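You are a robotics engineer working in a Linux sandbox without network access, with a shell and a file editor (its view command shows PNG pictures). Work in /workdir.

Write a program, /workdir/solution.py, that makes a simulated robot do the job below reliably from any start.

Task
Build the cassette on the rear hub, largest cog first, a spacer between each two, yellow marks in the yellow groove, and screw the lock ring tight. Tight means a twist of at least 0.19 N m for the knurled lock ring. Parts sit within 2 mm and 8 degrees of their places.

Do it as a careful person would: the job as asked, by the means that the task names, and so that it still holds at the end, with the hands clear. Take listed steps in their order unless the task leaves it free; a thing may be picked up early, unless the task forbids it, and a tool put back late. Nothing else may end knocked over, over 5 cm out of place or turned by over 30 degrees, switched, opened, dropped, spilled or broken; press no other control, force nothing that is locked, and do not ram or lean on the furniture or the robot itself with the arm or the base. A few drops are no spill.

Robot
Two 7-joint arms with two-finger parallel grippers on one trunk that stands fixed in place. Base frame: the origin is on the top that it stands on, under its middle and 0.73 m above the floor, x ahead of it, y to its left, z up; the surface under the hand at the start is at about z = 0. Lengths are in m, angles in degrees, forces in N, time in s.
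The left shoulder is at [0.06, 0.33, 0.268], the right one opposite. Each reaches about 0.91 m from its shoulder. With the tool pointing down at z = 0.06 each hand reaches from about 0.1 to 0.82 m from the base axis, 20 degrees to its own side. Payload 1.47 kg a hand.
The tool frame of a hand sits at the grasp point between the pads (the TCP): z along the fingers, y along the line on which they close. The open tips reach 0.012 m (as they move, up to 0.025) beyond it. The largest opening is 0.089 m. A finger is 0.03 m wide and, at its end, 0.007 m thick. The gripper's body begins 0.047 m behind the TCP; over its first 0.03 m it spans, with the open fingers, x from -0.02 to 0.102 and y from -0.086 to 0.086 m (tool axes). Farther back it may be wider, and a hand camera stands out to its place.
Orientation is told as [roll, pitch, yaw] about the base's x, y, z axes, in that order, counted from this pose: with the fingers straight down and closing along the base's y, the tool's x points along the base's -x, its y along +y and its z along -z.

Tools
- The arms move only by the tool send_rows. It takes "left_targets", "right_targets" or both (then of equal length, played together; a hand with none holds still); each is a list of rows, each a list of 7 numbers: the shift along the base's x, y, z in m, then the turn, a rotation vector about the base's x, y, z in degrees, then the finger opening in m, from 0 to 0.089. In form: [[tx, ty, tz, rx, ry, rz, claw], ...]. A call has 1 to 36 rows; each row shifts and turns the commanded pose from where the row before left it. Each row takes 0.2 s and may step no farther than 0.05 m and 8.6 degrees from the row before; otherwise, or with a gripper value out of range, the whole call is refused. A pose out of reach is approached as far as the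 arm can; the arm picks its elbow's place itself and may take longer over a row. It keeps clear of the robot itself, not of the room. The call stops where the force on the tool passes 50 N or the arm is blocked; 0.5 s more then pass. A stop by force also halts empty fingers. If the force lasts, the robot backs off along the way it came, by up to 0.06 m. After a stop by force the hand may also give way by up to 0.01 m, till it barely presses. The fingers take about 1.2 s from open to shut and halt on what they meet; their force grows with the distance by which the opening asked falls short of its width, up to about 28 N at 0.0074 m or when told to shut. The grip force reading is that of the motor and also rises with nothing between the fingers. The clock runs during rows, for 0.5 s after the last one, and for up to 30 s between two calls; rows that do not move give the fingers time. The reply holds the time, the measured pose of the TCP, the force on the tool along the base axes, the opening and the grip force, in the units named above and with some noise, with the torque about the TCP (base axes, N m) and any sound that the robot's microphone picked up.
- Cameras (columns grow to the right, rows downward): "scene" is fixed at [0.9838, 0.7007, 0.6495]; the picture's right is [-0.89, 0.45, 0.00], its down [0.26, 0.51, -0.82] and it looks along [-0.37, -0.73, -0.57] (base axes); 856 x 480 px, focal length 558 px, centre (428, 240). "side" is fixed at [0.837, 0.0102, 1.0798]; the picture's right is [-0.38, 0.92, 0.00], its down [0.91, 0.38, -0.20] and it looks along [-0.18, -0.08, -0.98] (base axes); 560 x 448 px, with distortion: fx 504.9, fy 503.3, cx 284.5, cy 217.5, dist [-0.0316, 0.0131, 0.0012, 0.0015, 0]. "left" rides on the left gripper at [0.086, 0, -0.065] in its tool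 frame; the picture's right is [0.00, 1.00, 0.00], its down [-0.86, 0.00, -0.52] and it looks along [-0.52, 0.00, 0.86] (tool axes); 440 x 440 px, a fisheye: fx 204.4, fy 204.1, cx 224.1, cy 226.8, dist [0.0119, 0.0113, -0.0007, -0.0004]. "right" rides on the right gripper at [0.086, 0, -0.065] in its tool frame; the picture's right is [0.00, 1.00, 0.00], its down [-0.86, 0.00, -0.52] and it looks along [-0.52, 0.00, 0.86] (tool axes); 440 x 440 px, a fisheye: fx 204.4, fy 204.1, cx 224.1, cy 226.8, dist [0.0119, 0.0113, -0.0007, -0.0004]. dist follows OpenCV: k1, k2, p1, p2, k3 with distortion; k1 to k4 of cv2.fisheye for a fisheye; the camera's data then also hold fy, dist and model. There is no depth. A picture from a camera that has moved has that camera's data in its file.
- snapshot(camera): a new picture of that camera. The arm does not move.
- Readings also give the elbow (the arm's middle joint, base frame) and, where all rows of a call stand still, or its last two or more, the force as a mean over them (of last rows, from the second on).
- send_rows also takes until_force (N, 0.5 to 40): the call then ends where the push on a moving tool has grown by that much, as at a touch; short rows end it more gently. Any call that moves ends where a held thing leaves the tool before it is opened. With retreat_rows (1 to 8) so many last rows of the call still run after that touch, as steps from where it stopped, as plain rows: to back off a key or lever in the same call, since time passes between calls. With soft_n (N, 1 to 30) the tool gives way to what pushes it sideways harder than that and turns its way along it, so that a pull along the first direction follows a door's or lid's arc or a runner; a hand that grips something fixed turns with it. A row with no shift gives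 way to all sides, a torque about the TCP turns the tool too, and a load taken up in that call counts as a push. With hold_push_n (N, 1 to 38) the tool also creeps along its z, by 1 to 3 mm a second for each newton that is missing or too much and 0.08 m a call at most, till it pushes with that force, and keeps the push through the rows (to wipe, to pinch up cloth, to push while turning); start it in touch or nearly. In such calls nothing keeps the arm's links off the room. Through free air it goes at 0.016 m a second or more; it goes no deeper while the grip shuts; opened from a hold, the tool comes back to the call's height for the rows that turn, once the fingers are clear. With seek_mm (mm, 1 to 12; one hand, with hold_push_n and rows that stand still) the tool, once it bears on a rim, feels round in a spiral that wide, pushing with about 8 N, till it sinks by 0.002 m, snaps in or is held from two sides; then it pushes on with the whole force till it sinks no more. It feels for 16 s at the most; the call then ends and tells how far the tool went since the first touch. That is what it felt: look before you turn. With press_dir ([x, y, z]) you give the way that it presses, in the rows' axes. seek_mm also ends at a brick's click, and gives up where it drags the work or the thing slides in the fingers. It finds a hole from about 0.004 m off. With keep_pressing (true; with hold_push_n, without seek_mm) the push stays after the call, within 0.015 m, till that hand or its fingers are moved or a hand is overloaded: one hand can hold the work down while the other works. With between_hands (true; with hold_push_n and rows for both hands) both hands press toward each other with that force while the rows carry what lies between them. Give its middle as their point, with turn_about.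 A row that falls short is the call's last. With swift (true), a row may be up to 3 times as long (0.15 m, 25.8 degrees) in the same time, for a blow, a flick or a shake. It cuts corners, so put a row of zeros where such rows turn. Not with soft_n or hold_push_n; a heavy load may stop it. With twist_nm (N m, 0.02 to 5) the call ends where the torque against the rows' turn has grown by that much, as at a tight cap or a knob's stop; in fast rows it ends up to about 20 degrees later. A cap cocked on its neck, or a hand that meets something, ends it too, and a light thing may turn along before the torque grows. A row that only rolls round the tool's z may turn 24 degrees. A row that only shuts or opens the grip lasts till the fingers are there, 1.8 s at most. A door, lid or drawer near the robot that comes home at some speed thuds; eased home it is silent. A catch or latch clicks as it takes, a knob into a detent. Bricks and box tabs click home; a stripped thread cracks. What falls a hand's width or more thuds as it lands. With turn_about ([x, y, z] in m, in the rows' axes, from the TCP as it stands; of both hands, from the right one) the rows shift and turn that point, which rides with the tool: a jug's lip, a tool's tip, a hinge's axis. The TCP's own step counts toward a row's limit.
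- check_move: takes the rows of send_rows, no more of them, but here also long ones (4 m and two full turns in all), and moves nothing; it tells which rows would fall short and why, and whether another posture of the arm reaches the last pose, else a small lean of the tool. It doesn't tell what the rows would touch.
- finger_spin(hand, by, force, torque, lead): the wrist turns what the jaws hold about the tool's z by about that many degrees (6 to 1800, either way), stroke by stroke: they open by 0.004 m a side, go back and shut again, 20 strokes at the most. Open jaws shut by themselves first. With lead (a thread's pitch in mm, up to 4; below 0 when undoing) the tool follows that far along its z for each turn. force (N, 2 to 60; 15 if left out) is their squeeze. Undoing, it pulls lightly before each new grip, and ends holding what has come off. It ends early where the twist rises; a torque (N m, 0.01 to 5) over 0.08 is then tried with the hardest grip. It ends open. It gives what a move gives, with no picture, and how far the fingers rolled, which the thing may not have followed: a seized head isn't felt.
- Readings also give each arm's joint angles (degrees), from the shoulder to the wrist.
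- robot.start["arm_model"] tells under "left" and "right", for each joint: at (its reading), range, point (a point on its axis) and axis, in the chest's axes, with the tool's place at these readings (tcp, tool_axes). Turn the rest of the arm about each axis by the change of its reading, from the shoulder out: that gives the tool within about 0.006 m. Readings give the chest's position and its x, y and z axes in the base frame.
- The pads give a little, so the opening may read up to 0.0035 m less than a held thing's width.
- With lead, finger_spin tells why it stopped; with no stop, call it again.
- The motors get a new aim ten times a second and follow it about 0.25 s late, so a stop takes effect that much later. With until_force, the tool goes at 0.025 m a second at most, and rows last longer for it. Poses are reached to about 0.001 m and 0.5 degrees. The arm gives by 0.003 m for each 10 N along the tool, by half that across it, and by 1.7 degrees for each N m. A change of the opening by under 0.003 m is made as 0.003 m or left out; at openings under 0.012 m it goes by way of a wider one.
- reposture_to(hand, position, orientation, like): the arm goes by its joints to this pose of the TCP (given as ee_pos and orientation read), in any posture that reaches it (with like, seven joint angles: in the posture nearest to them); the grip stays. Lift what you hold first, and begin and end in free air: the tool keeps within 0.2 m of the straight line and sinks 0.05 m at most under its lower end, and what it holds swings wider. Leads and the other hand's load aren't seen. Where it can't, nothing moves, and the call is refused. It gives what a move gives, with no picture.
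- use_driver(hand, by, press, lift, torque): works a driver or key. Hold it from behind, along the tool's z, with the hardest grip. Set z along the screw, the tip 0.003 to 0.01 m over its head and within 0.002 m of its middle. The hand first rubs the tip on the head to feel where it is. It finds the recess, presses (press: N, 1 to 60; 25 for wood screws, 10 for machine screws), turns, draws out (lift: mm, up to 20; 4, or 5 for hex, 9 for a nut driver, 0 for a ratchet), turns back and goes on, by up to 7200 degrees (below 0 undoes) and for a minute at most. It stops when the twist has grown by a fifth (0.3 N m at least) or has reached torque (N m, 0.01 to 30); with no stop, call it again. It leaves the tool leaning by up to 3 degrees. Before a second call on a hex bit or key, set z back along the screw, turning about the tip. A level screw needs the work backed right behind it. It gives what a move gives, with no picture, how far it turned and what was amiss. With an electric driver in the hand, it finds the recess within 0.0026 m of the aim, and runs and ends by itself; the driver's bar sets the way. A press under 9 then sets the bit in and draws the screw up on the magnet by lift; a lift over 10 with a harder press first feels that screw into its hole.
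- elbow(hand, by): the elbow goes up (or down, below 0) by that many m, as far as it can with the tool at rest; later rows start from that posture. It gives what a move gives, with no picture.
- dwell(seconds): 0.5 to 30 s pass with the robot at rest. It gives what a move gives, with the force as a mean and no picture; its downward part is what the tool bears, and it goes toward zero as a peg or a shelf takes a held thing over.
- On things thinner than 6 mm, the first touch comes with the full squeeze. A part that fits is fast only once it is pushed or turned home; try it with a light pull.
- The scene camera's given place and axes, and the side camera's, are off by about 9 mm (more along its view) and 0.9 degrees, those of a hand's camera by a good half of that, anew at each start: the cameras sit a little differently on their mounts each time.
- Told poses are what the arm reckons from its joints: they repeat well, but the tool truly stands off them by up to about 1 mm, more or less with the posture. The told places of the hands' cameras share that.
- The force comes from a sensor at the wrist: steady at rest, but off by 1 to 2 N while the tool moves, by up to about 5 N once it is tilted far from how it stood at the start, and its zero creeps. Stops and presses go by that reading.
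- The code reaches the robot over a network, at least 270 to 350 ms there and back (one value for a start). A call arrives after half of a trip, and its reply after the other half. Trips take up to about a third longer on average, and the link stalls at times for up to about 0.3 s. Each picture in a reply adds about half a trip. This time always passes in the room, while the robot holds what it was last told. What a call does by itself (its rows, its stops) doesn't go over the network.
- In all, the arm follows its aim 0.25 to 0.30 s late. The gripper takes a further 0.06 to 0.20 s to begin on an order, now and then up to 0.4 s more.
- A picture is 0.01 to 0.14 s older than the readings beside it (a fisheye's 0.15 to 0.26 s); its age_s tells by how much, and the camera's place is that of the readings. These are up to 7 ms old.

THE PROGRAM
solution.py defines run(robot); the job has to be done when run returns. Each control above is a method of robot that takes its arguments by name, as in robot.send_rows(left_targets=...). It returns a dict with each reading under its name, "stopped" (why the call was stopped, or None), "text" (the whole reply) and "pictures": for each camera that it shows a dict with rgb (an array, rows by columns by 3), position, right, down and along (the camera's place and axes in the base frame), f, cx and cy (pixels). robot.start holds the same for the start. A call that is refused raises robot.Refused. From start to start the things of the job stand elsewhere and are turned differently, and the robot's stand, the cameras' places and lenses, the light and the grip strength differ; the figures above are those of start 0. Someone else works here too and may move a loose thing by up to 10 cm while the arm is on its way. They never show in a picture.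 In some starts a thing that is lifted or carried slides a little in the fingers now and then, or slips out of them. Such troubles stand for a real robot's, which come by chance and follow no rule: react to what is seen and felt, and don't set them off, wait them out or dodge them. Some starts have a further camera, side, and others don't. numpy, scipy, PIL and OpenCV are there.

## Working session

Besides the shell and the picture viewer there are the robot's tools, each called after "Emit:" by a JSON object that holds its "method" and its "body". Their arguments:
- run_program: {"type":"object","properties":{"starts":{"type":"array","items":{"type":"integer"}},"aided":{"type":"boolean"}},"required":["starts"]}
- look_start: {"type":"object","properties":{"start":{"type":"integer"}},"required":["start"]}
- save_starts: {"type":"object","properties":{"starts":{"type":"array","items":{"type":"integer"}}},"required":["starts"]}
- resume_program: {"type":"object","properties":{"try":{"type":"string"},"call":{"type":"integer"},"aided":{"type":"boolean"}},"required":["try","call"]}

Start 0 reads:
clock: 0.0
left_ee_pos: [0.3629, 0.1479, 0.3666]
left_orientation: [0.0, 0.0, 0.0]
left_force: [0.0, 0.0, 0.0]
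left_torque: [0.0, 0.0, 0.0]
left_gripper_width: 0.0888
left_finger_force: 0.3
left_joint angles: [62.7, -26.5, -23.7, 116.9, -10.3, 87.6, -138.4]
left_elbow: [0.039, 0.4169, 0.5518]
right_ee_pos: [0.3765, -0.1076, 0.3669]
right_orientation: [0.0, 0.0, 0.0]
right_force: [0.0, 0.0, 0.0]
right_torque: [0.0, 0.0, 0.0]
right_gripper_width: 0.0888
right_finger_force: 0.0
right_joint angles: [56.6, -18.2, -17.5, 111.6, -5.4, 85.8, -139.7]
right_elbow: [0.0489, -0.3749, 0.5622]
chest position: [0.0, -0.0001, 0.268]
chest axes: [[1.0, -0.0002, 0.0], [0.0002, 1.0, 0.0], [0.0, 0.0, 1.0]]
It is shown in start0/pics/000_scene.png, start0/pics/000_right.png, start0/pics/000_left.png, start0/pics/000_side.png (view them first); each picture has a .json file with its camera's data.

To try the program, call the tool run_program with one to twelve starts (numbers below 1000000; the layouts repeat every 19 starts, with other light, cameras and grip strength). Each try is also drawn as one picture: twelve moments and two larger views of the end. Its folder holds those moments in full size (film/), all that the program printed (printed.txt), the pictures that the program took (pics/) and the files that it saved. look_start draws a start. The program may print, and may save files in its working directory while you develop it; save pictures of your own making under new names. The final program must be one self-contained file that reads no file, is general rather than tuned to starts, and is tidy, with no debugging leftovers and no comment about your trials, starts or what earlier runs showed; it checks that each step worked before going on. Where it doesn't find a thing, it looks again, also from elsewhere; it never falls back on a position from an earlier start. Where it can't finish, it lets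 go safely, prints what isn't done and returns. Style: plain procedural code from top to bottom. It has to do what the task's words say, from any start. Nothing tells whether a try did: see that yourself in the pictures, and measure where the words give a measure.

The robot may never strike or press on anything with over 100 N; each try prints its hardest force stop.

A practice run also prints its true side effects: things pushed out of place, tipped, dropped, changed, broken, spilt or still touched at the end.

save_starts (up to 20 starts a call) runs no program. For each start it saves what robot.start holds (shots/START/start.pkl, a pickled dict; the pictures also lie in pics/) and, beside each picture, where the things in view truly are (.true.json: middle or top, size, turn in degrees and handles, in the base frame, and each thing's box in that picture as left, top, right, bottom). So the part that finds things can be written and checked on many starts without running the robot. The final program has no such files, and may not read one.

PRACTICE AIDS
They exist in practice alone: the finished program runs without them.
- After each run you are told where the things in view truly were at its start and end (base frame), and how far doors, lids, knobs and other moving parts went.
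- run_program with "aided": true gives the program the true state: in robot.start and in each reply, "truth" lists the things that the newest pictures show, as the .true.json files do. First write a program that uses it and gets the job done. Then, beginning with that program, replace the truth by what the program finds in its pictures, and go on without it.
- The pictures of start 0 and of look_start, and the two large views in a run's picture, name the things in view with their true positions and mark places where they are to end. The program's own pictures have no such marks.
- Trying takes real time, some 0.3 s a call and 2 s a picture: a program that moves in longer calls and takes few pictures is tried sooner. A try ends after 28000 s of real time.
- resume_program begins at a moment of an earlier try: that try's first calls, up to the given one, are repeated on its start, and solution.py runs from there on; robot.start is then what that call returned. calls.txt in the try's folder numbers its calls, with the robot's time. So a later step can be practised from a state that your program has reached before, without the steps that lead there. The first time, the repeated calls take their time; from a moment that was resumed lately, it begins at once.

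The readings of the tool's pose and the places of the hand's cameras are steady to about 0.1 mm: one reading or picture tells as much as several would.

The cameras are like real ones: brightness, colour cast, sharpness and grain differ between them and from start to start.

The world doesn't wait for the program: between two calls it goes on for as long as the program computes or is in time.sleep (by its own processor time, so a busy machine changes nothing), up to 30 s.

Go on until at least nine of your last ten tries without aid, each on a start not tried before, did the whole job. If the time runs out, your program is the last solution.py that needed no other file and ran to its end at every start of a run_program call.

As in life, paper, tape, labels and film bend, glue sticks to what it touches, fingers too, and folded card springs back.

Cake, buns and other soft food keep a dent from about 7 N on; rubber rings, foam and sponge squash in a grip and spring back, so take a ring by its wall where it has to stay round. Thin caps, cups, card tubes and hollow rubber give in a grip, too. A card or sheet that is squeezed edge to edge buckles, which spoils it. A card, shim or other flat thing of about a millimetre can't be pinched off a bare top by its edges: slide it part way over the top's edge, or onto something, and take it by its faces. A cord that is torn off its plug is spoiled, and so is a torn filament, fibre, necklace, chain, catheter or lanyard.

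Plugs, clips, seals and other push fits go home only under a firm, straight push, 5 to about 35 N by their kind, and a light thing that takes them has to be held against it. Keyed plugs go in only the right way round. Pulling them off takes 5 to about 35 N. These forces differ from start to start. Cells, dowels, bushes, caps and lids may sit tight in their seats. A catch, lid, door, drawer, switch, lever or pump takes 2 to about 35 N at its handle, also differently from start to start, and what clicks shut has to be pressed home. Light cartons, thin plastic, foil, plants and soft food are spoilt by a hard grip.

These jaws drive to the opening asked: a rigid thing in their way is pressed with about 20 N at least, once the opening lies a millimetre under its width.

```bash
cd /workdir; ls -laR . | head -50; for f in start0/pics/*.json; do echo $f; cat $f; echo; done; nproc; free -g; python3 -c "import cv2, scipy, numpy; print(cv2.__version__, scipy.__version__, numpy.__version__)"
```

```text
.:
total 16
drwxr-xr-x  4 agent agent 4096 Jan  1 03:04 .
drwxr-xr-x 22 root  root  4096 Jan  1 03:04 ..
drwxr-xr-x  2 agent agent 4096 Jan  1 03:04 pics
drwxr-xr-x  3 agent agent 4096 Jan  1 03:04 start0

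./pics:
total 8
drwxr-xr-x 2 agent agent 4096 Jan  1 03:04 .
drwxr-xr-x 4 agent agent 4096 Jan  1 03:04 ..

./start0:
total 12
drwxr-xr-x 3 agent agent 4096 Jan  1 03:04 .
drwxr-xr-x 4 agent agent 4096 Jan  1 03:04 ..
drwxr-xr-x 2 agent agent 4096 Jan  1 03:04 pics

./start0/pics:
total 1652
drwxr-xr-x 2 agent agent   4096 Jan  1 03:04 .
drwxr-xr-x 3 agent agent   4096 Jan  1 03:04 ..
-rw-r--r-- 1 agent agent    270 Jan  1  1970 000_left.json
-rw-r--r-- 1 agent agent 317294 Jan  1  1970 000_left.png
-rw-r--r-- 1 agent agent    273 Jan  1  1970 000_right.json
-rw-r--r-- 1 agent agent 323861 Jan  1  1970 000_right.png
-rw-r--r-- 1 agent agent    198 Jan  1  1970 000_scene.json
-rw-r--r-- 1 agent agent 626290 Jan  1  1970 000_scene.png
-rw-r--r-- 1 agent agent    273 Jan  1  1970 000_side.json
-rw-r--r-- 1 agent agent 389898 Jan  1  1970 000_side.png
start0/pics/000_left.json
{"position": [0.2768, 0.1486, 0.4307], "right": [-0.0003, 1.0, 0.0005], "down": [0.856, 0.0001, 0.5171], "along": [0.5171, 0.0006, -0.856], "f": 204.4, "cx": 224.1, "cy": 226.8, "fy": 204.1, "dist": [0.0119, 0.0113, -0.0007, -0.0004], "model": "fisheye", "age_s": 0.182}
start0/pics/000_right.json
{"position": [0.2902, -0.1069, 0.4315], "right": [-0.0007, 1.0, 0.0004], "down": [0.8557, 0.0004, 0.5175], "along": [0.5175, 0.0007, -0.8557], "f": 204.4, "cx": 224.1, "cy": 226.8, "fy": 204.1, "dist": [0.0119, 0.0113, -0.0007, -0.0004], "model": "fisheye", "age_s": 0.248}
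start0/pics/000_scene.json
{"position": [0.9838, 0.7007, 0.6495], "right": [-0.8934, 0.4493, 0.0], "down": [0.2581, 0.5132, -0.8185], "along": [-0.3678, -0.7312, -0.5745], "f": 558.3, "cx": 428.0, "cy": 240.0, "age_s": 0.047}
start0/pics/000_side.json
{"position": [0.837, 0.0102, 1.0798], "right": [-0.3835, 0.9235, 0.0], "down": [0.9055, 0.376, -0.1967], "along": [-0.1817, -0.0754, -0.9805], "f": 504.9, "cx": 284.5, "cy": 217.5, "fy": 503.3, "dist": [-0.0316, 0.0131, 0.0012, 0.0015, 0], "model": "radial", "age_s": 0.05}
2
               total        used        free      shared  buff/cache   available
Mem:               3           0           3           0           0           3
Swap:              0           0           0
4.12.0 1.16.1 2.3.5
```

View /workdir/start0/pics/000_scene.png

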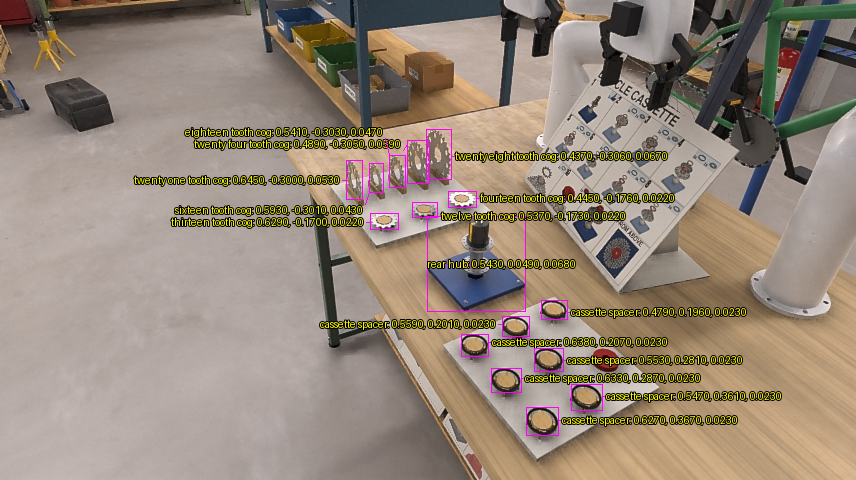

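View /workdir/start0/pics/000_right.png

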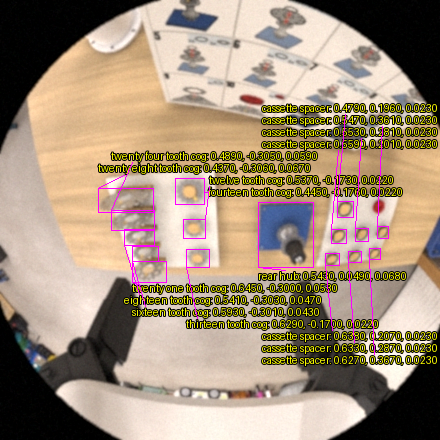

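View /workdir/start0/pics/000_left.png

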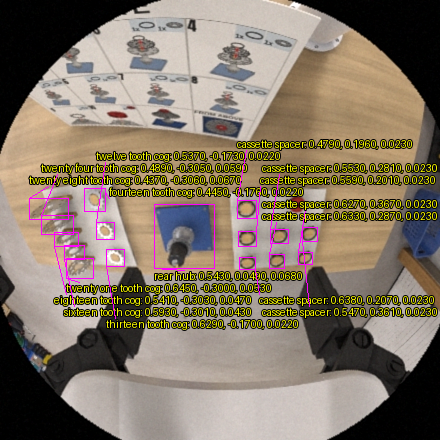

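View /workdir/start0/pics/000_side.png

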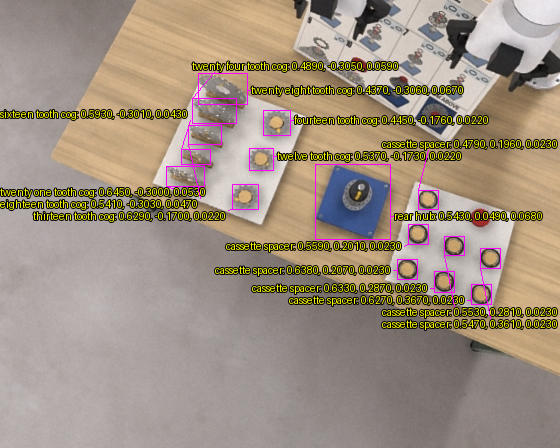

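Emit:
{"method": "save_starts", "body": {"starts": [0,1,2,3,4,5,6,7,8,9,10,11,12,13,14,15,16,17,18]}}

```text
shots/0: start.pkl, pics/000_scene.true.json, pics/000_right.true.json, pics/000_left.true.json, pics/000_side.true.json
shots/1: start.pkl, pics/000_scene.true.json, pics/000_right.true.json, pics/000_left.true.json, pics/000_side.true.json
shots/2: start.pkl, pics/000_scene.true.json, pics/000_right.true.json, pics/000_left.true.json, pics/000_side.true.json
shots/3: start.pkl, pics/000_scene.true.json, pics/000_right.true.json, pics/000_left.true.json, pics/000_side.true.json
shots/4: start.pkl, pics/000_scene.true.json, pics/000_right.true.json, pics/000_left.true.json, pics/000_side.true.json
shots/5: start.pkl, pics/000_scene.true.json, pics/000_right.true.json, pics/000_left.true.json, pics/000_side.true.json
shots/6: start.pkl, pics/000_scene.true.json, pics/000_right.true.json, pics/000_left.true.json, pics/000_side.true.json
shots/7: start.pkl, pics/000_scene.true.json, pics/000_right.true.json, pics/000_left.true.json, pics/000_side.true.json
shots/8: start.pkl, pics/000_scene.true.json, pics/000_right.true.json, pics/000_left.true.json, pics/000_side.true.json
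shots/9: start.pkl, pics/000_scene.true.json, pics/000_right.true.json, pics/000_left.true.json, pics/000_side.true.json
shots/10: start.pkl, pics/000_scene.true.json, pics/000_right.true.json, pics/000_left.true.json, pics/000_side.true.json
shots/11: start.pkl, pics/000_scene.true.json, pics/000_right.true.json, pics/000_left.true.json, pics/000_side.true.json
shots/12: start.pkl, pics/000_scene.true.json, pics/000_right.true.json, pics/000_left.true.json, pics/000_side.true.json
shots/13: start.pkl, pics/000_scene.true.json, pics/000_right.true.json, pics/000_left.true.json, pics/000_side.true.json
shots/14: start.pkl, pics/000_scene.true.json, pics/000_right.true.json, pics/000_left.true.json, pics/000_side.true.json
shots/15: start.pkl, pics/000_scene.true.json, pics/000_right.true.json, pics/000_left.true.json, pics/000_side.true.json
shots/16: start.pkl, pics/000_scene.true.json, pics/000_right.true.json, pics/000_left.true.json, pics/000_side.true.json
shots/17: start.pkl, pics/000_scene.true.json, pics/000_right.true.json, pics/000_left.true.json, pics/000_side.true.json
shots/18: start.pkl, pics/000_scene.true.json, pics/000_right.true.json, pics/000_left.true.json, pics/000_side.true.json
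```

```bash
cd /workdir; cat shots/0/pics/000_scene.true.json; echo; python3 -c "
import pickle, numpy as np
s=pickle.load(open('shots/0/start.pkl','rb'))
for k,v in s.items():
    if k=='pictures':
        for c,p in v.items(): print(c,{a:(b if a!='rgb' else b.shape) for a,b in p.items()})
    else: print(k,':',v)
"; ls shots/0 shots/0/pics
```

```text
{"time_s": 0.0, "things": [{"name": "rear hub", "centre": [0.543, 0.049, 0.068], "size": [0.13, 0.13, 0.136], "yaw": 93.0, "tilt": 0, "foot_top_z": [0.0, 0.136], "box": [427, 216, 525, 311]}, {"name": "twenty eight tooth cog", "centre": [0.437, -0.306, 0.067], "size": [0.117, 0.115, 0.002], "yaw": -88.0, "tilt": 90, "foot_top_z": [0.009, 0.124], "box": [426, 129, 451, 179]}, {"name": "twenty four tooth cog", "centre": [0.489, -0.305, 0.059], "size": [0.101, 0.099, 0.002], "yaw": -88.0, "tilt": 90, "foot_top_z": [-0.005, 0.123], "box": [407, 140, 429, 183]}, {"name": "twenty one tooth cog", "centre": [0.645, -0.3, 0.053], "size": [0.089, 0.087, 0.002], "yaw": -88.0, "tilt": 90, "foot_top_z": [0.009, 0.097], "box": [346, 160, 362, 199]}, {"name": "eighteen tooth cog", "centre": [0.541, -0.303, 0.047], "size": [0.077, 0.076, 0.002], "yaw": -88.0, "tilt": 90, "foot_top_z": [-0.002, 0.095], "box": [389, 155, 405, 187]}, {"name": "sixteen tooth cog", "centre": [0.593, -0.301, 0.043], "size": [0.069, 0.068, 0.002], "yaw": -88.0, "tilt": 90, "foot_top_z": [0.009, 0.077], "box": [369, 163, 383, 192]}, {"name": "fourteen tooth cog", "centre": [0.445, -0.176, 0.022], "size": [0.061, 0.06, 0.002], "yaw": 127.0, "tilt": 0, "foot_top_z": [0.021, 0.023], "box": [448, 191, 476, 207]}, {"name": "thirteen tooth cog", "centre": [0.629, -0.17, 0.022], "size": [0.057, 0.056, 0.002], "yaw": 42.0, "tilt": 0, "foot_top_z": [0.021, 0.023], "box":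 [370, 213, 398, 229]}, {"name": "twelve tooth cog", "centre": [0.537, -0.173, 0.022], "size": [0.053, 0.052, 0.002], "yaw": 162.0, "tilt": 0, "foot_top_z": [0.021, 0.023], "box": [412, 202, 437, 217]}, {"name": "cassette spacer", "centre": [0.638, 0.207, 0.023], "size": [0.042, 0.041, 0.003], "yaw": 94.0, "tilt": 0, "foot_top_z": [0.021, 0.024], "box": [461, 334, 488, 356]}, {"name": "cassette spacer", "centre": [0.633, 0.287, 0.023], "size": [0.042, 0.041, 0.003], "yaw": 94.0, "tilt": 0, "foot_top_z": [0.021, 0.024], "box": [491, 368, 521, 392]}, {"name": "cassette spacer", "centre": [0.627, 0.367, 0.023], "size": [0.042, 0.041, 0.003], "yaw": 94.0, "tilt": 0, "foot_top_z": [0.021, 0.024], "box": [526, 407, 558, 435]}, {"name": "cassette spacer", "centre": [0.559, 0.201, 0.023], "size": [0.042, 0.041, 0.003], "yaw": 94.0, "tilt": 0, "foot_top_z": [0.021, 0.024], "box": [502, 316, 529, 336]}, {"name": "cassette spacer", "centre": [0.553, 0.281, 0.023], "size": [0.042, 0.041, 0.003], "yaw": 94.0, "tilt": 0, "foot_top_z": [0.021, 0.024], "box": [534, 348, 563, 371]}, {"name": "cassette spacer", "centre": [0.547, 0.361, 0.023], "size": [0.042, 0.041, 0.003], "yaw": 94.0, "tilt": 0, "foot_top_z": [0.021, 0.024], "box": [571, 384, 602, 410]}, {"name": "cassette spacer", "centre": [0.479, 0.196, 0.023], "size": [0.042, 0.041, 0.003], "yaw": 94.0, "tilt": 0, "foot_top_z": [0.021, 0.024], "box": [541, 300, 567, 319]}]}
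stopped : None
text : clock: 0.0
left_ee_pos: [0.3629, 0.1479, 0.3666]
left_orientation: [0.0, 0.0, 0.0]
left_force: [0.0, 0.0, 0.0]
left_torque: [0.0, 0.0, 0.0]
left_gripper_width: 0.0888
left_finger_force: 0.3
left_joint angles: [62.7, -26.5, -23.7, 116.9, -10.3, 87.6, -138.4]
left_elbow: [0.039, 0.4169, 0.5518]
right_ee_pos: [0.3765, -0.1076, 0.3669]
right_orientation: [0.0, 0.0, 0.0]
right_force: [0.0, 0.0, 0.0]
right_torque: [0.0, 0.0, 0.0]
right_gripper_width: 0.0888
right_finger_force: 0.0
right_joint angles: [56.6, -18.2, -17.5, 111.6, -5.4, 85.8, -139.7]
right_elbow: [0.0489, -0.3749, 0.5622]
chest position: [0.0, -0.0001, 0.268]
chest axes: [[1.0, -0.0002, 0.0], [0.0002, 1.0, 0.0], [0.0, 0.0, 1.0]]
clock : 0.0
left_ee_pos : [0.3629, 0.1479, 0.3666]
left_orientation : [0.0, 0.0, 0.0]
left_force : [0.0, 0.0, 0.0]
left_torque : [0.0, 0.0, 0.0]
left_gripper_width : 0.0888
left_finger_force : 0.3
left_joint angles : [62.7, -26.5, -23.7, 116.9, -10.3, 87.6, -138.4]
left_elbow : [0.039, 0.4169, 0.5518]
right_ee_pos : [0.3765, -0.1076, 0.3669]
right_orientation : [0.0, 0.0, 0.0]
right_force : [0.0, 0.0, 0.0]
right_torque : [0.0, 0.0, 0.0]
right_gripper_width : 0.0888
right_finger_force : 0.0
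right_joint angles : [56.6, -18.2, -17.5, 111.6, -5.4, 85.8, -139.7]
right_elbow : [0.0489, -0.3749, 0.5622]
chest position : [0.0, -0.0001, 0.268]
chest axes : [[1.0, -0.0002, 0.0], [0.0002, 1.0, 0.0], [0.0, 0.0, 1.0]]
scene {'position': array([0.9838, 0.7007, 0.6495]), 'right': array([-0.8934,  0.4493,  0.    ]), 'down': array([ 0.2581,  0.5132, -0.8185]), 'along': array([-0.3678, -0.7312, -0.5745]), 'f': 558.3, 'cx': 428.0, 'cy': 240.0, 'age_s': 0.047, 'rgb': (480, 856, 3)}
right {'position': array([ 0.2902, -0.1069,  0.4315]), 'right': array([-7.e-04,  1.e+00,  4.e-04]), 'down': array([8.557e-01, 4.000e-04, 5.175e-01]), 'along': array([ 5.175e-01,  7.000e-04, -8.557e-01]), 'f': 204.4, 'cx': 224.1, 'cy': 226.8, 'fy': 204.1, 'dist': array([ 0.0119,  0.0113, -0.0007, -0.0004]), 'model': 'fisheye', 'age_s': 0.248, 'rgb': (440, 440, 3)}
left {'position': array([0.2768, 0.1486, 0.4307]), 'right': array([-3.e-04,  1.e+00,  5.e-04]), 'down': array([8.560e-01, 1.000e-04, 5.171e-01]), 'along': array([ 5.171e-01,  6.000e-04, -8.560e-01]), 'f': 204.4, 'cx': 224.1, 'cy': 226.8, 'fy': 204.1, 'dist': array([ 0.0119,  0.0113, -0.0007, -0.0004]), 'model': 'fisheye', 'age_s': 0.182, 'rgb': (440, 440, 3)}
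side {'position': array([0.837 , 0.0102, 1.0798]), 'right': array([-0.3835,  0.9235,  0.    ]), 'down': array([ 0.9055,  0.376 , -0.1967]), 'along': array([-0.1817, -0.0754, -0.9805]), 'f': 504.9, 'cx': 284.5, 'cy': 217.5, 'fy': 503.3, 'dist': array([-0.0316,  0.0131,  0.0012,  0.0015,  0.    ]), 'model': 'radial', 'age_s': 0.05, 'rgb': (448, 560, 3)}
arm_model : {'left': {'at': [62.69, -26.46, -23.74, 116.92, -10.32, 87.61, -138.37], 'range': [[-175.0, 175.0], [-116.0, 118.0], [-175.0, 175.0], [-3.0, 181.0], [-175.0, 175.0], [-95.0, 178.0], [-175.0, 175.0]], 'point': [[0.06, 0.33, 0.0], [0.06, 0.33, 0.0], [0.0001, 0.446, 0.2623], [0.0386, 0.4175, 0.2838], [0.306, 0.1984, 0.3457], [0.306, 0.1984, 0.3457], [0.3628, 0.1479, 0.2487]], 'axis': [[0.0, 0.0, -1.0], [0.8885, 0.4588, 0.0], [0.2044, -0.3959, -0.8953], [0.648, 0.7403, -0.1794], [-0.7468, 0.6638, 0.0417], [0.6643, 0.7474, -0.0004], [0.0003, 0.0003, 1.0]], 'slides': [False, False, False, False, False, False, False], 'tcp': [0.3628, 0.1478, 0.0989], 'tool_axes': [[-1.0, 0.0, 0.0003], [0.0, 1.0, -0.0003], [-0.0003, -0.0003, -1.0]]}, 'right': {'at': [56.59, -18.19, -17.54, 111.63, -5.43, 85.81, -139.74], 'range': [[-175.0, 175.0], [-116.0, 118.0], [-175.0, 175.0], [-3.0, 181.0], [-175.0, 175.0], [-95.0, 178.0], [-175.0, 175.0]], 'point': [[0.06, -0.33, 0.0], [0.06, -0.33, 0.0], [0.0096, -0.4064, 0.2784], [0.049, -0.3754, 0.294], [0.3187, -0.1565, 0.3458], [0.3187, -0.1565, 0.3458], [0.3766, -0.1074, 0.2488]], 'axis': [[0.0, 0.0, 1.0], [-0.8348, 0.5506, 0.0], [-0.1719, -0.2606, 0.95], [-0.6383, 0.764, 0.0941], [0.7609, 0.6447, -0.0735], [-0.6465, 0.7629, -0.0003], [-0.0002, -0.0005, -1.0]], 'slides': [False, False, False, False, False, False, False], 'tcp': [0.3766, -0.1075, 0.099], 'tool_axes': [[-1.0, -0.0002, 0.0002],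 [-0.0002, 1.0, -0.0005], [-0.0002, -0.0005, -1.0]]}}
shots/0:
pics
start.pkl

shots/0/pics:
000_left.json
000_left.png
000_left.true.json
000_right.json
000_right.png
000_right.true.json
000_scene.json
000_scene.png
000_scene.true.json
000_side.json
000_side.png
000_side.true.json
```

```bash
cd /workdir; mkdir -p v; cat > mont.py <<'E'
import sys, cv2, numpy as np
def mont(ims, cols, out, scale=1):
    h=max(i.shape[0] for i in ims); w=max(i.shape[1] for i in ims)
    rows=(len(ims)+cols-1)//cols
    M=np.zeros((rows*h,cols*w,3),np.uint8)
    for k,i in enumerate(ims):
        if i.ndim==2: i=np.dstack([i]*3)
        M[k//cols*h:k//cols*h+i.shape[0],k%cols*w:k%cols*w+i.shape[1]]=i
    if scale!=1: M=cv2.resize(M,None,fx=scale,fy=scale,interpolation=cv2.INTER_CUBIC if scale>1 else cv2.INTER_AREA)
    cv2.imwrite(out,M)
if __name__=='__main__':
    mont([cv2.imread(f) for f in sys.argv[4:]],int(sys.argv[2]),sys.argv[1],float(sys.argv[3]))
E
python3 mont.py v/a.png 3 0.75 shots/{0,1,2,3,4,5,6,7,8}/pics/000_scene.png
python3 - <<'E'
import json,pickle,numpy as np,cv2
for s in range(19):
    st=pickle.load(open(f'shots/{s}/start.pkl','rb'))
    th={}
    for c in ['scene','left','right','side']:
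        for t in json.load(open(f'shots/{s}/pics/000_{c}.true.json'))['things']:
            th[(t['name'],tuple(t['centre']))]=t
    print('==',s,list(st['pictures']),st['left_ee_pos'],st['right_ee_pos'],st['chest position'], st['pictures']['scene']['position'])
    for k,t in sorted(th.items()):
        if 'spacer' in k[0]: continue
        print('   ',t['name'],t['centre'],t['yaw'],t['tilt'], t['size'] if s==0 or 'lock' in k[0] or 'hub' in k[0] else '')
    print('    spacers',[k[1][:2] for k in th if 'spacer' in k[0]])
im=cv2.imread('shots/0/pics/000_scene.png')
cv2.imwrite('v/b.png',cv2.resize(im[50:470,320:760],None,fx=3.5,fy=3.5,interpolation=cv2.INTER_CUBIC))
E
```

```text
== 0 ['scene', 'right', 'left', 'side'] [0.3629, 0.1479, 0.3666] [0.3765, -0.1076, 0.3669] [0.0, -0.0001, 0.268] [0.9838 0.7007 0.6495]
    eighteen tooth cog [0.541, -0.303, 0.047] -88.0 90 [0.077, 0.076, 0.002]
    fourteen tooth cog [0.445, -0.176, 0.022] 127.0 0 [0.061, 0.06, 0.002]
    rear hub [0.543, 0.049, 0.068] 93.0 0 [0.13, 0.13, 0.136]
    sixteen tooth cog [0.593, -0.301, 0.043] -88.0 90 [0.069, 0.068, 0.002]
    thirteen tooth cog [0.629, -0.17, 0.022] 42.0 0 [0.057, 0.056, 0.002]
    twelve tooth cog [0.537, -0.173, 0.022] 162.0 0 [0.053, 0.052, 0.002]
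    twenty eight tooth cog [0.437, -0.306, 0.067] -88.0 90 [0.117, 0.115, 0.002]
    twenty four tooth cog [0.489, -0.305, 0.059] -88.0 90 [0.101, 0.099, 0.002]
    twenty one tooth cog [0.645, -0.3, 0.053] -88.0 90 [0.089, 0.087, 0.002]
    spacers [(0.638, 0.207), (0.633, 0.287), (0.627, 0.367), (0.559, 0.201), (0.553, 0.281), (0.547, 0.361), (0.479, 0.196)]
== 1 ['scene', 'right', 'left', 'side'] [0.3725, 0.2748, 0.324] [0.3888, -0.0466, 0.3251] [0.0, -0.0001, 0.2679] [0.9486 0.7947 0.6258]
    eighteen tooth cog [0.572, -0.189, 0.047] -74.0 90 
    fourteen tooth cog [0.448, -0.09, 0.022] 141.0 0 
    rear hub [0.583, 0.136, 0.068] 84.0 0 [0.13, 0.13, 0.136]
    sixteen tooth cog [0.622, -0.175, 0.043] -74.0 90 
    thirteen tooth cog [0.624, -0.039, 0.022] 56.0 0 
    twelve tooth cog [0.536, -0.065, 0.022] 176.0 0 
    twenty eight tooth cog [0.472, -0.218, 0.067] -74.0 90 
    twenty four tooth cog [0.522, -0.204, 0.059] -74.0 90 
    twenty one tooth cog [0.672, -0.161, 0.053] -74.0 90 
    spacers [(0.668, 0.283), (0.674, 0.363), (0.68, 0.443), (0.589, 0.289), (0.594, 0.369), (0.6, 0.448), (0.509, 0.294)]
== 2 ['scene', 'right', 'left', 'side'] [0.425, 0.1837, 0.3124] [0.425, -0.1835, 0.2801] [0.0002, 0.0001, 0.2681] [0.6029 0.5613 0.7867]
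    eighteen tooth cog [0.576, -0.312, 0.047] -91.0 90 
    fourteen tooth cog [0.487, -0.181, 0.022] 124.0 0 
    rear hub [0.573, -0.041, 0.068] 93.0 0 [0.13, 0.13, 0.136]
    sixteen tooth cog [0.628, -0.314, 0.043] -91.0 90 
    thirteen tooth cog [0.671, -0.184, 0.022] 39.0 0 
    twelve tooth cog [0.579, -0.182, 0.022] 159.0 0 
    twenty eight tooth cog [0.472, -0.31, 0.067] -91.0 90 
    twenty four tooth cog [0.524, -0.311, 0.059] -91.0 90 
    twenty one tooth cog [0.68, -0.315, 0.053] -91.0 90 
    spacers [(0.643, 0.126), (0.651, 0.205), (0.659, 0.285), (0.564, 0.134), (0.572, 0.213), (0.58, 0.293), (0.484, 0.142)]
== 3 ['scene', 'right', 'left', 'side'] [0.4095, 0.2153, 0.3052] [0.4167, -0.2019, 0.3101] [0.0, 0.0002, 0.2681] [1.0065 0.5569 0.7929]
    eighteen tooth cog [0.578, -0.28, 0.047] -90.0 90 
    fourteen tooth cog [0.487, -0.149, 0.022] 125.0 0 
    rear hub [0.569, 0.019, 0.068] 97.0 0 [0.13, 0.13, 0.136]
    sixteen tooth cog [0.63, -0.28, 0.043] -90.0 90 
    thirteen tooth cog [0.671, -0.15, 0.022] 40.0 0 
    twelve tooth cog [0.579, -0.15, 0.022] 160.0 0 
    twenty eight tooth cog [0.474, -0.279, 0.067] -90.0 90 
    twenty four tooth cog [0.526, -0.279, 0.059] -90.0 90 
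    twenty one tooth cog [0.682, -0.28, 0.053] -90.0 90 
    spacers [(0.659, 0.163), (0.667, 0.242), (0.674, 0.322), (0.579, 0.17), (0.587, 0.25), (0.595, 0.33), (0.499, 0.178)]
== 4 ['scene', 'right', 'left', 'side'] [0.4142, 0.2065, 0.2887] [0.3806, -0.5702, 0.3377] [-0.0, -0.0, 0.2678] [1.1321 0.5298 0.8181]
    eighteen tooth cog [0.601, -0.244, 0.047] -86.0 90 
    fourteen tooth cog [0.5, -0.121, 0.022] 129.0 0 
    rear hub [0.608, 0.071, 0.068] 102.0 0 [0.13, 0.13, 0.136]
    sixteen tooth cog [0.653, -0.24, 0.043] -86.0 90 
    thirteen tooth cog [0.683, -0.107, 0.022] 44.0 0 
    twelve tooth cog [0.591, -0.114, 0.022] 164.0 0 
    twenty eight tooth cog [0.498, -0.251, 0.067] -86.0 90 
    twenty four tooth cog [0.55, -0.247, 0.059] -86.0 90 
    twenty one tooth cog [0.705, -0.236, 0.053] -86.0 90 
    spacers [(0.702, 0.234), (0.694, 0.314), (0.687, 0.393), (0.622, 0.226), (0.615, 0.306), (0.607, 0.386), (0.543, 0.219)]
== 5 ['scene', 'right', 'left', 'side'] [0.3942, 0.2425, 0.3163] [0.3841, -0.0758, 0.358] [-0.0001, -0.0, 0.268] [0.8051 0.6196 0.8346]
    eighteen tooth cog [0.577, -0.26, 0.047] -82.0 90 
    fourteen tooth cog [0.468, -0.145, 0.022] 133.0 0 
    rear hub [0.575, 0.08, 0.068] 90.0 0 [0.13, 0.13, 0.136]
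    sixteen tooth cog [0.629, -0.253, 0.043] -82.0 90 
    thirteen tooth cog [0.65, -0.118, 0.022] 48.0 0 
    twelve tooth cog [0.559, -0.131, 0.022] 168.0 0 
    twenty eight tooth cog [0.474, -0.275, 0.067] -82.0 90 
    twenty four tooth cog [0.526, -0.268, 0.059] -82.0 90 
    twenty one tooth cog [0.68, -0.245, 0.053] -82.0 90 
    spacers [(0.608, 0.224), (0.633, 0.3), (0.658, 0.376), (0.532, 0.25), (0.557, 0.326), (0.583, 0.401), (0.456, 0.275)]
== 6 ['scene', 'right', 'left', 'side'] [0.375, 0.2717, 0.3023] [0.3739, -0.1166, 0.3311] [0.0, 0.0, 0.268] [1.0334 0.6227 0.7511]
    eighteen tooth cog [0.534, -0.247, 0.047] -93.0 90 
    fourteen tooth cog [0.448, -0.113, 0.022] 122.0 0 
    rear hub [0.516, 0.079, 0.068] 77.0 0 [0.13, 0.13, 0.136]
    sixteen tooth cog [0.586, -0.249, 0.043] -93.0 90 
    thirteen tooth cog [0.632, -0.121, 0.022] 37.0 0 
    twelve tooth cog [0.54, -0.117, 0.022] 157.0 0 
    twenty eight tooth cog [0.43, -0.242, 0.067] -93.0 90 
    twenty four tooth cog [0.482, -0.245, 0.059] -93.0 90 
    twenty one tooth cog [0.638, -0.252, 0.053] -93.0 90 
    spacers [(0.614, 0.226), (0.619, 0.306), (0.624, 0.386), (0.534, 0.231), (0.539, 0.311), (0.544, 0.39), (0.454, 0.236)]
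== 7 ['scene', 'right', 'left', 'side'] [0.3555, 0.1639, 0.3285] [0.3541, -0.1677, 0.3603] [-0.0001, 0.0002, 0.268] [0.9264 0.5245 0.7045]
    eighteen tooth cog [0.488, -0.305, 0.047] -93.0 90 
    fourteen tooth cog [0.403, -0.171, 0.022] 122.0 0 
    rear hub [0.424, -0.015, 0.068] 82.0 0 [0.13, 0.13, 0.136]
    sixteen tooth cog [0.54, -0.308, 0.043] -93.0 90 
    thirteen tooth cog [0.587, -0.18, 0.022] 37.0 0 
    twelve tooth cog [0.495, -0.175, 0.022] 157.0 0 
    twenty eight tooth cog [0.385, -0.3, 0.067] -93.0 90 
    twenty four tooth cog [0.437, -0.303, 0.059] -93.0 90 
    twenty one tooth cog [0.592, -0.31, 0.053] -93.0 90 
    spacers [(0.551, 0.122), (0.556, 0.202), (0.561, 0.282), (0.472, 0.127), (0.476, 0.207), (0.481, 0.287), (0.392, 0.132)]
== 8 ['scene', 'right', 'left', 'side'] [0.3179, 0.6365, 0.269] [0.4469, -0.1196, 0.2622] [0.0, 0.0, 0.268] [0.7709 0.7827 0.9742]
    eighteen tooth cog [0.573, -0.254, 0.047] -91.0 90 
    fourteen tooth cog [0.483, -0.122, 0.022] 124.0 0 
    rear hub [0.595, 0.067, 0.068] 91.0 0 [0.13, 0.13, 0.136]
    sixteen tooth cog [0.625, -0.255, 0.043] -91.0 90 
    thirteen tooth cog [0.667, -0.125, 0.022] 39.0 0 
    twelve tooth cog [0.575, -0.124, 0.022] 159.0 0 
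    twenty eight tooth cog [0.469, -0.252, 0.067] -91.0 90 
    twenty four tooth cog [0.521, -0.253, 0.059] -91.0 90 
    twenty one tooth cog [0.677, -0.255, 0.053] -91.0 90 
    spacers [(0.616, 0.217), (0.641, 0.293), (0.667, 0.368), (0.54, 0.242), (0.565, 0.318), (0.591, 0.394), (0.464, 0.268)]
== 9 ['scene', 'right', 'left', 'side'] [0.4169, 0.201, 0.3201] [0.4483, -0.1148, 0.28] [-0.0001, 0.0001, 0.268] [ 0.9259 -0.5221  0.7305]
    eighteen tooth cog [0.593, -0.226, 0.047] -94.0 90 
    fourteen tooth cog [0.51, -0.09, 0.022] 121.0 0 
    rear hub [0.598, 0.083, 0.068] 64.0 0 [0.13, 0.13, 0.136]
    sixteen tooth cog [0.645, -0.23, 0.043] -94.0 90 
    thirteen tooth cog [0.694, -0.103, 0.022] 36.0 0 
    twelve tooth cog [0.602, -0.097, 0.022] 156.0 0 
    twenty eight tooth cog [0.489, -0.219, 0.067] -94.0 90 
    twenty four tooth cog [0.541, -0.223, 0.059] -94.0 90 
    twenty one tooth cog [0.697, -0.234, 0.053] -94.0 90 
    spacers [(0.68, 0.22), (0.68, 0.3), (0.68, 0.38), (0.6, 0.22), (0.6, 0.3), (0.6, 0.38), (0.52, 0.22)]
== 10 ['scene', 'right', 'left', 'side'] [0.3071, 0.6445, 0.3561] [0.3871, -0.0602, 0.2954] [0.0001, -0.0, 0.2681] [ 1.0746 -0.5363  0.7686]
    eighteen tooth cog [0.601, -0.209, 0.047] -90.0 90 
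    fourteen tooth cog [0.51, -0.079, 0.022] 125.0 0 
    rear hub [0.549, 0.095, 0.068] -86.0 0 [0.13, 0.13, 0.136]
    sixteen tooth cog [0.653, -0.21, 0.043] -90.0 90 
    thirteen tooth cog [0.694, -0.08, 0.022] 40.0 0 
    twelve tooth cog [0.602, -0.079, 0.022] 160.0 0 
    twenty eight tooth cog [0.497, -0.209, 0.067] -90.0 90 
    twenty four tooth cog [0.549, -0.209, 0.059] -90.0 90 
    twenty one tooth cog [0.705, -0.21, 0.053] -90.0 90 
    spacers [(0.685, 0.256), (0.677, 0.335), (0.669, 0.415), (0.605, 0.248), (0.597, 0.328), (0.59, 0.407), (0.525, 0.24)]
== 11 ['scene', 'right', 'left', 'side'] [0.3656, 0.1396, 0.3229] [0.41, -0.2144, 0.2874] [-0.0001, -0.0002, 0.268] [0.6453 0.5533 0.8089]
    eighteen tooth cog [0.581, -0.294, 0.047] -90.0 90 
    fourteen tooth cog [0.489, -0.164, 0.022] 125.0 0 
    rear hub [0.564, -0.012, 0.068] 101.0 0 [0.13, 0.13, 0.136]
    sixteen tooth cog [0.633, -0.294, 0.043] -90.0 90 
    thirteen tooth cog [0.673, -0.165, 0.022] 40.0 0 
    twelve tooth cog [0.581, -0.164, 0.022] 160.0 0 
    twenty eight tooth cog [0.477, -0.294, 0.067] -90.0 90 
    twenty four tooth cog [0.529, -0.294, 0.059] -90.0 90 
    twenty one tooth cog [0.685, -0.295, 0.053] -90.0 90 
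    spacers [(0.646, 0.134), (0.655, 0.214), (0.665, 0.293), (0.567, 0.144), (0.576, 0.223), (0.585, 0.303), (0.487, 0.153)]
== 12 ['scene', 'right', 'left', 'side'] [0.3728, 0.1212, 0.3471] [0.3998, -0.2333, 0.2965] [0.0, -0.0, 0.268] [0.6237 0.4656 0.8877]
    eighteen tooth cog [0.49, -0.321, 0.047] -93.0 90 
    fourteen tooth cog [0.404, -0.187, 0.022] 122.0 0 
    rear hub [0.445, -0.03, 0.068] 79.0 0 [0.13, 0.13, 0.136]
    sixteen tooth cog [0.542, -0.324, 0.043] -93.0 90 
    thirteen tooth cog [0.588, -0.196, 0.022] 37.0 0 
    twelve tooth cog [0.496, -0.191, 0.022] 157.0 0 
    twenty eight tooth cog [0.386, -0.316, 0.067] -93.0 90 
    twenty four tooth cog [0.438, -0.319, 0.059] -93.0 90 
    twenty one tooth cog [0.594, -0.326, 0.053] -93.0 90 
    spacers [(0.554, 0.139), (0.563, 0.218), (0.573, 0.298), (0.474, 0.149), (0.484, 0.228), (0.494, 0.307), (0.395, 0.158)]
== 13 ['scene', 'right', 'left', 'side'] [0.4045, 0.2252, 0.2748] [0.5502, -0.3301, 0.2745] [0.0, -0.0, 0.268] [1.3241 0.7606 0.9363]
    eighteen tooth cog [0.578, -0.282, 0.047] -96.0 90 
    fourteen tooth cog [0.5, -0.144, 0.022] 119.0 0 
    rear hub [0.554, 0.026, 0.068] 81.0 0 [0.13, 0.13, 0.136]
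    sixteen tooth cog [0.63, -0.287, 0.043] -96.0 90 
    thirteen tooth cog [0.683, -0.162, 0.022] 34.0 0 
    twelve tooth cog [0.591, -0.153, 0.022] 154.0 0 
    twenty eight tooth cog [0.475, -0.272, 0.067] -96.0 90 
    twenty four tooth cog [0.527, -0.277, 0.059] -96.0 90 
    twenty one tooth cog [0.682, -0.293, 0.053] -96.0 90 
    spacers [(0.692, 0.201), (0.681, 0.28), (0.669, 0.359), (0.613, 0.189), (0.601, 0.269), (0.59, 0.348), (0.534, 0.178)]
== 14 ['scene', 'right', 'left', 'side'] [0.4069, 0.2212, 0.2983] [0.3797, -0.096, 0.34] [0.0001, -0.0, 0.2681] [0.5262 0.8225 0.6072]
    eighteen tooth cog [0.581, -0.244, 0.047] -95.0 90 
    fourteen tooth cog [0.499, -0.107, 0.022] 120.0 0 
    rear hub [0.591, 0.093, 0.068] 81.0 0 [0.13, 0.13, 0.136]
    sixteen tooth cog [0.633, -0.248, 0.043] -95.0 90 
    thirteen tooth cog [0.683, -0.122, 0.022] 35.0 0 
    twelve tooth cog [0.591, -0.115, 0.022] 155.0 0 
    twenty eight tooth cog [0.477, -0.236, 0.067] -95.0 90 
    twenty four tooth cog [0.529, -0.24, 0.059] -95.0 90 
    twenty one tooth cog [0.684, -0.253, 0.053] -95.0 90 
    spacers [(0.678, 0.272), (0.662, 0.35), (0.647, 0.429), (0.599, 0.256), (0.584, 0.335), (0.568, 0.413), (0.521, 0.241)]
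== 15 ['scene', 'right', 'left', 'side'] [0.4399, 0.2325, 0.2938] [0.3862, -0.5626, 0.3065] [0.0001, 0.0, 0.2682] [ 0.8335 -0.6855  0.9371]
    eighteen tooth cog [0.579, -0.233, 0.047] -83.0 90 
    fourteen tooth cog [0.472, -0.115, 0.022] 132.0 0 
    rear hub [0.567, 0.08, 0.068] -88.0 0 [0.13, 0.13, 0.136]
    sixteen tooth cog [0.63, -0.227, 0.043] -83.0 90 
    thirteen tooth cog [0.654, -0.093, 0.022] 47.0 0 
    twelve tooth cog [0.563, -0.104, 0.022] 167.0 0 
    twenty eight tooth cog [0.476, -0.246, 0.067] -83.0 90 
    twenty four tooth cog [0.527, -0.24, 0.059] -83.0 90 
    twenty one tooth cog [0.682, -0.221, 0.053] -83.0 90 
    spacers [(0.65, 0.224), (0.659, 0.304), (0.669, 0.383), (0.57, 0.234), (0.58, 0.313), (0.589, 0.393), (0.491, 0.243)]
== 16 ['scene', 'right', 'left', 'side'] [0.4227, 0.188, 0.2765] [0.3653, -0.1431, 0.3672] [-0.0001, -0.0001, 0.2678] [0.8236 0.4698 0.8678]
    eighteen tooth cog [0.584, -0.323, 0.047] -93.0 90 
    fourteen tooth cog [0.5, -0.187, 0.022] 122.0 0 
    rear hub [0.553, -0.028, 0.068] 102.0 0 [0.13, 0.13, 0.136]
    sixteen tooth cog [0.636, -0.325, 0.043] -93.0 90 
    thirteen tooth cog [0.684, -0.198, 0.022] 37.0 0 
    twelve tooth cog [0.592, -0.193, 0.022] 157.0 0 
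    twenty eight tooth cog [0.481, -0.317, 0.067] -93.0 90 
    twenty four tooth cog [0.532, -0.32, 0.059] -93.0 90 
    twenty one tooth cog [0.688, -0.328, 0.053] -93.0 90 
    spacers [(0.646, 0.117), (0.65, 0.197), (0.654, 0.277), (0.566, 0.122), (0.57, 0.202), (0.574, 0.281), (0.486, 0.126)]
== 17 ['scene', 'right', 'left', 'side'] [0.3999, 0.2334, 0.28] [0.382, -0.0862, 0.3705] [0.0, 0.0001, 0.2681] [1.2225 0.8073 1.0086]
    eighteen tooth cog [0.576, -0.217, 0.047] -100.0 90 
    fourteen tooth cog [0.509, -0.073, 0.022] 115.0 0 
    rear hub [0.595, 0.083, 0.068] 85.0 0 [0.13, 0.13, 0.136]
    sixteen tooth cog [0.627, -0.227, 0.043] -100.0 90 
    thirteen tooth cog [0.69, -0.106, 0.022] 30.0 0 
    twelve tooth cog [0.599, -0.09, 0.022] 150.0 0 
    twenty eight tooth cog [0.474, -0.199, 0.067] -100.0 90 
    twenty four tooth cog [0.525, -0.208, 0.059] -100.0 90 
    twenty one tooth cog [0.678, -0.236, 0.053] -100.0 90 
    spacers [(0.652, 0.224), (0.663, 0.303), (0.674, 0.383), (0.573, 0.235), (0.584, 0.315), (0.595, 0.394), (0.494, 0.246)]
== 18 ['scene', 'right', 'left', 'side'] [0.4035, 0.2264, 0.267] [0.4166, -0.2025, 0.2973] [-0.0, 0.0001, 0.2681] [ 1.6004 -0.2428  0.82  ]
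    eighteen tooth cog [0.575, -0.277, 0.047] -84.0 90 
    fourteen tooth cog [0.471, -0.157, 0.022] 131.0 0 
    rear hub [0.539, 0.015, 0.068] 96.0 0 [0.13, 0.13, 0.136]
    sixteen tooth cog [0.627, -0.272, 0.043] -84.0 90 
    thirteen tooth cog [0.654, -0.138, 0.022] 46.0 0 
    twelve tooth cog [0.562, -0.148, 0.022] 166.0 0 
    twenty eight tooth cog [0.472, -0.287, 0.067] -84.0 90 
    twenty four tooth cog [0.524, -0.282, 0.059] -84.0 90 
    twenty one tooth cog [0.679, -0.267, 0.053] -84.0 90 
    spacers [(0.671, 0.191), (0.665, 0.271), (0.659, 0.351), (0.591, 0.185), (0.585, 0.265), (0.579, 0.345), (0.511, 0.179)]
```

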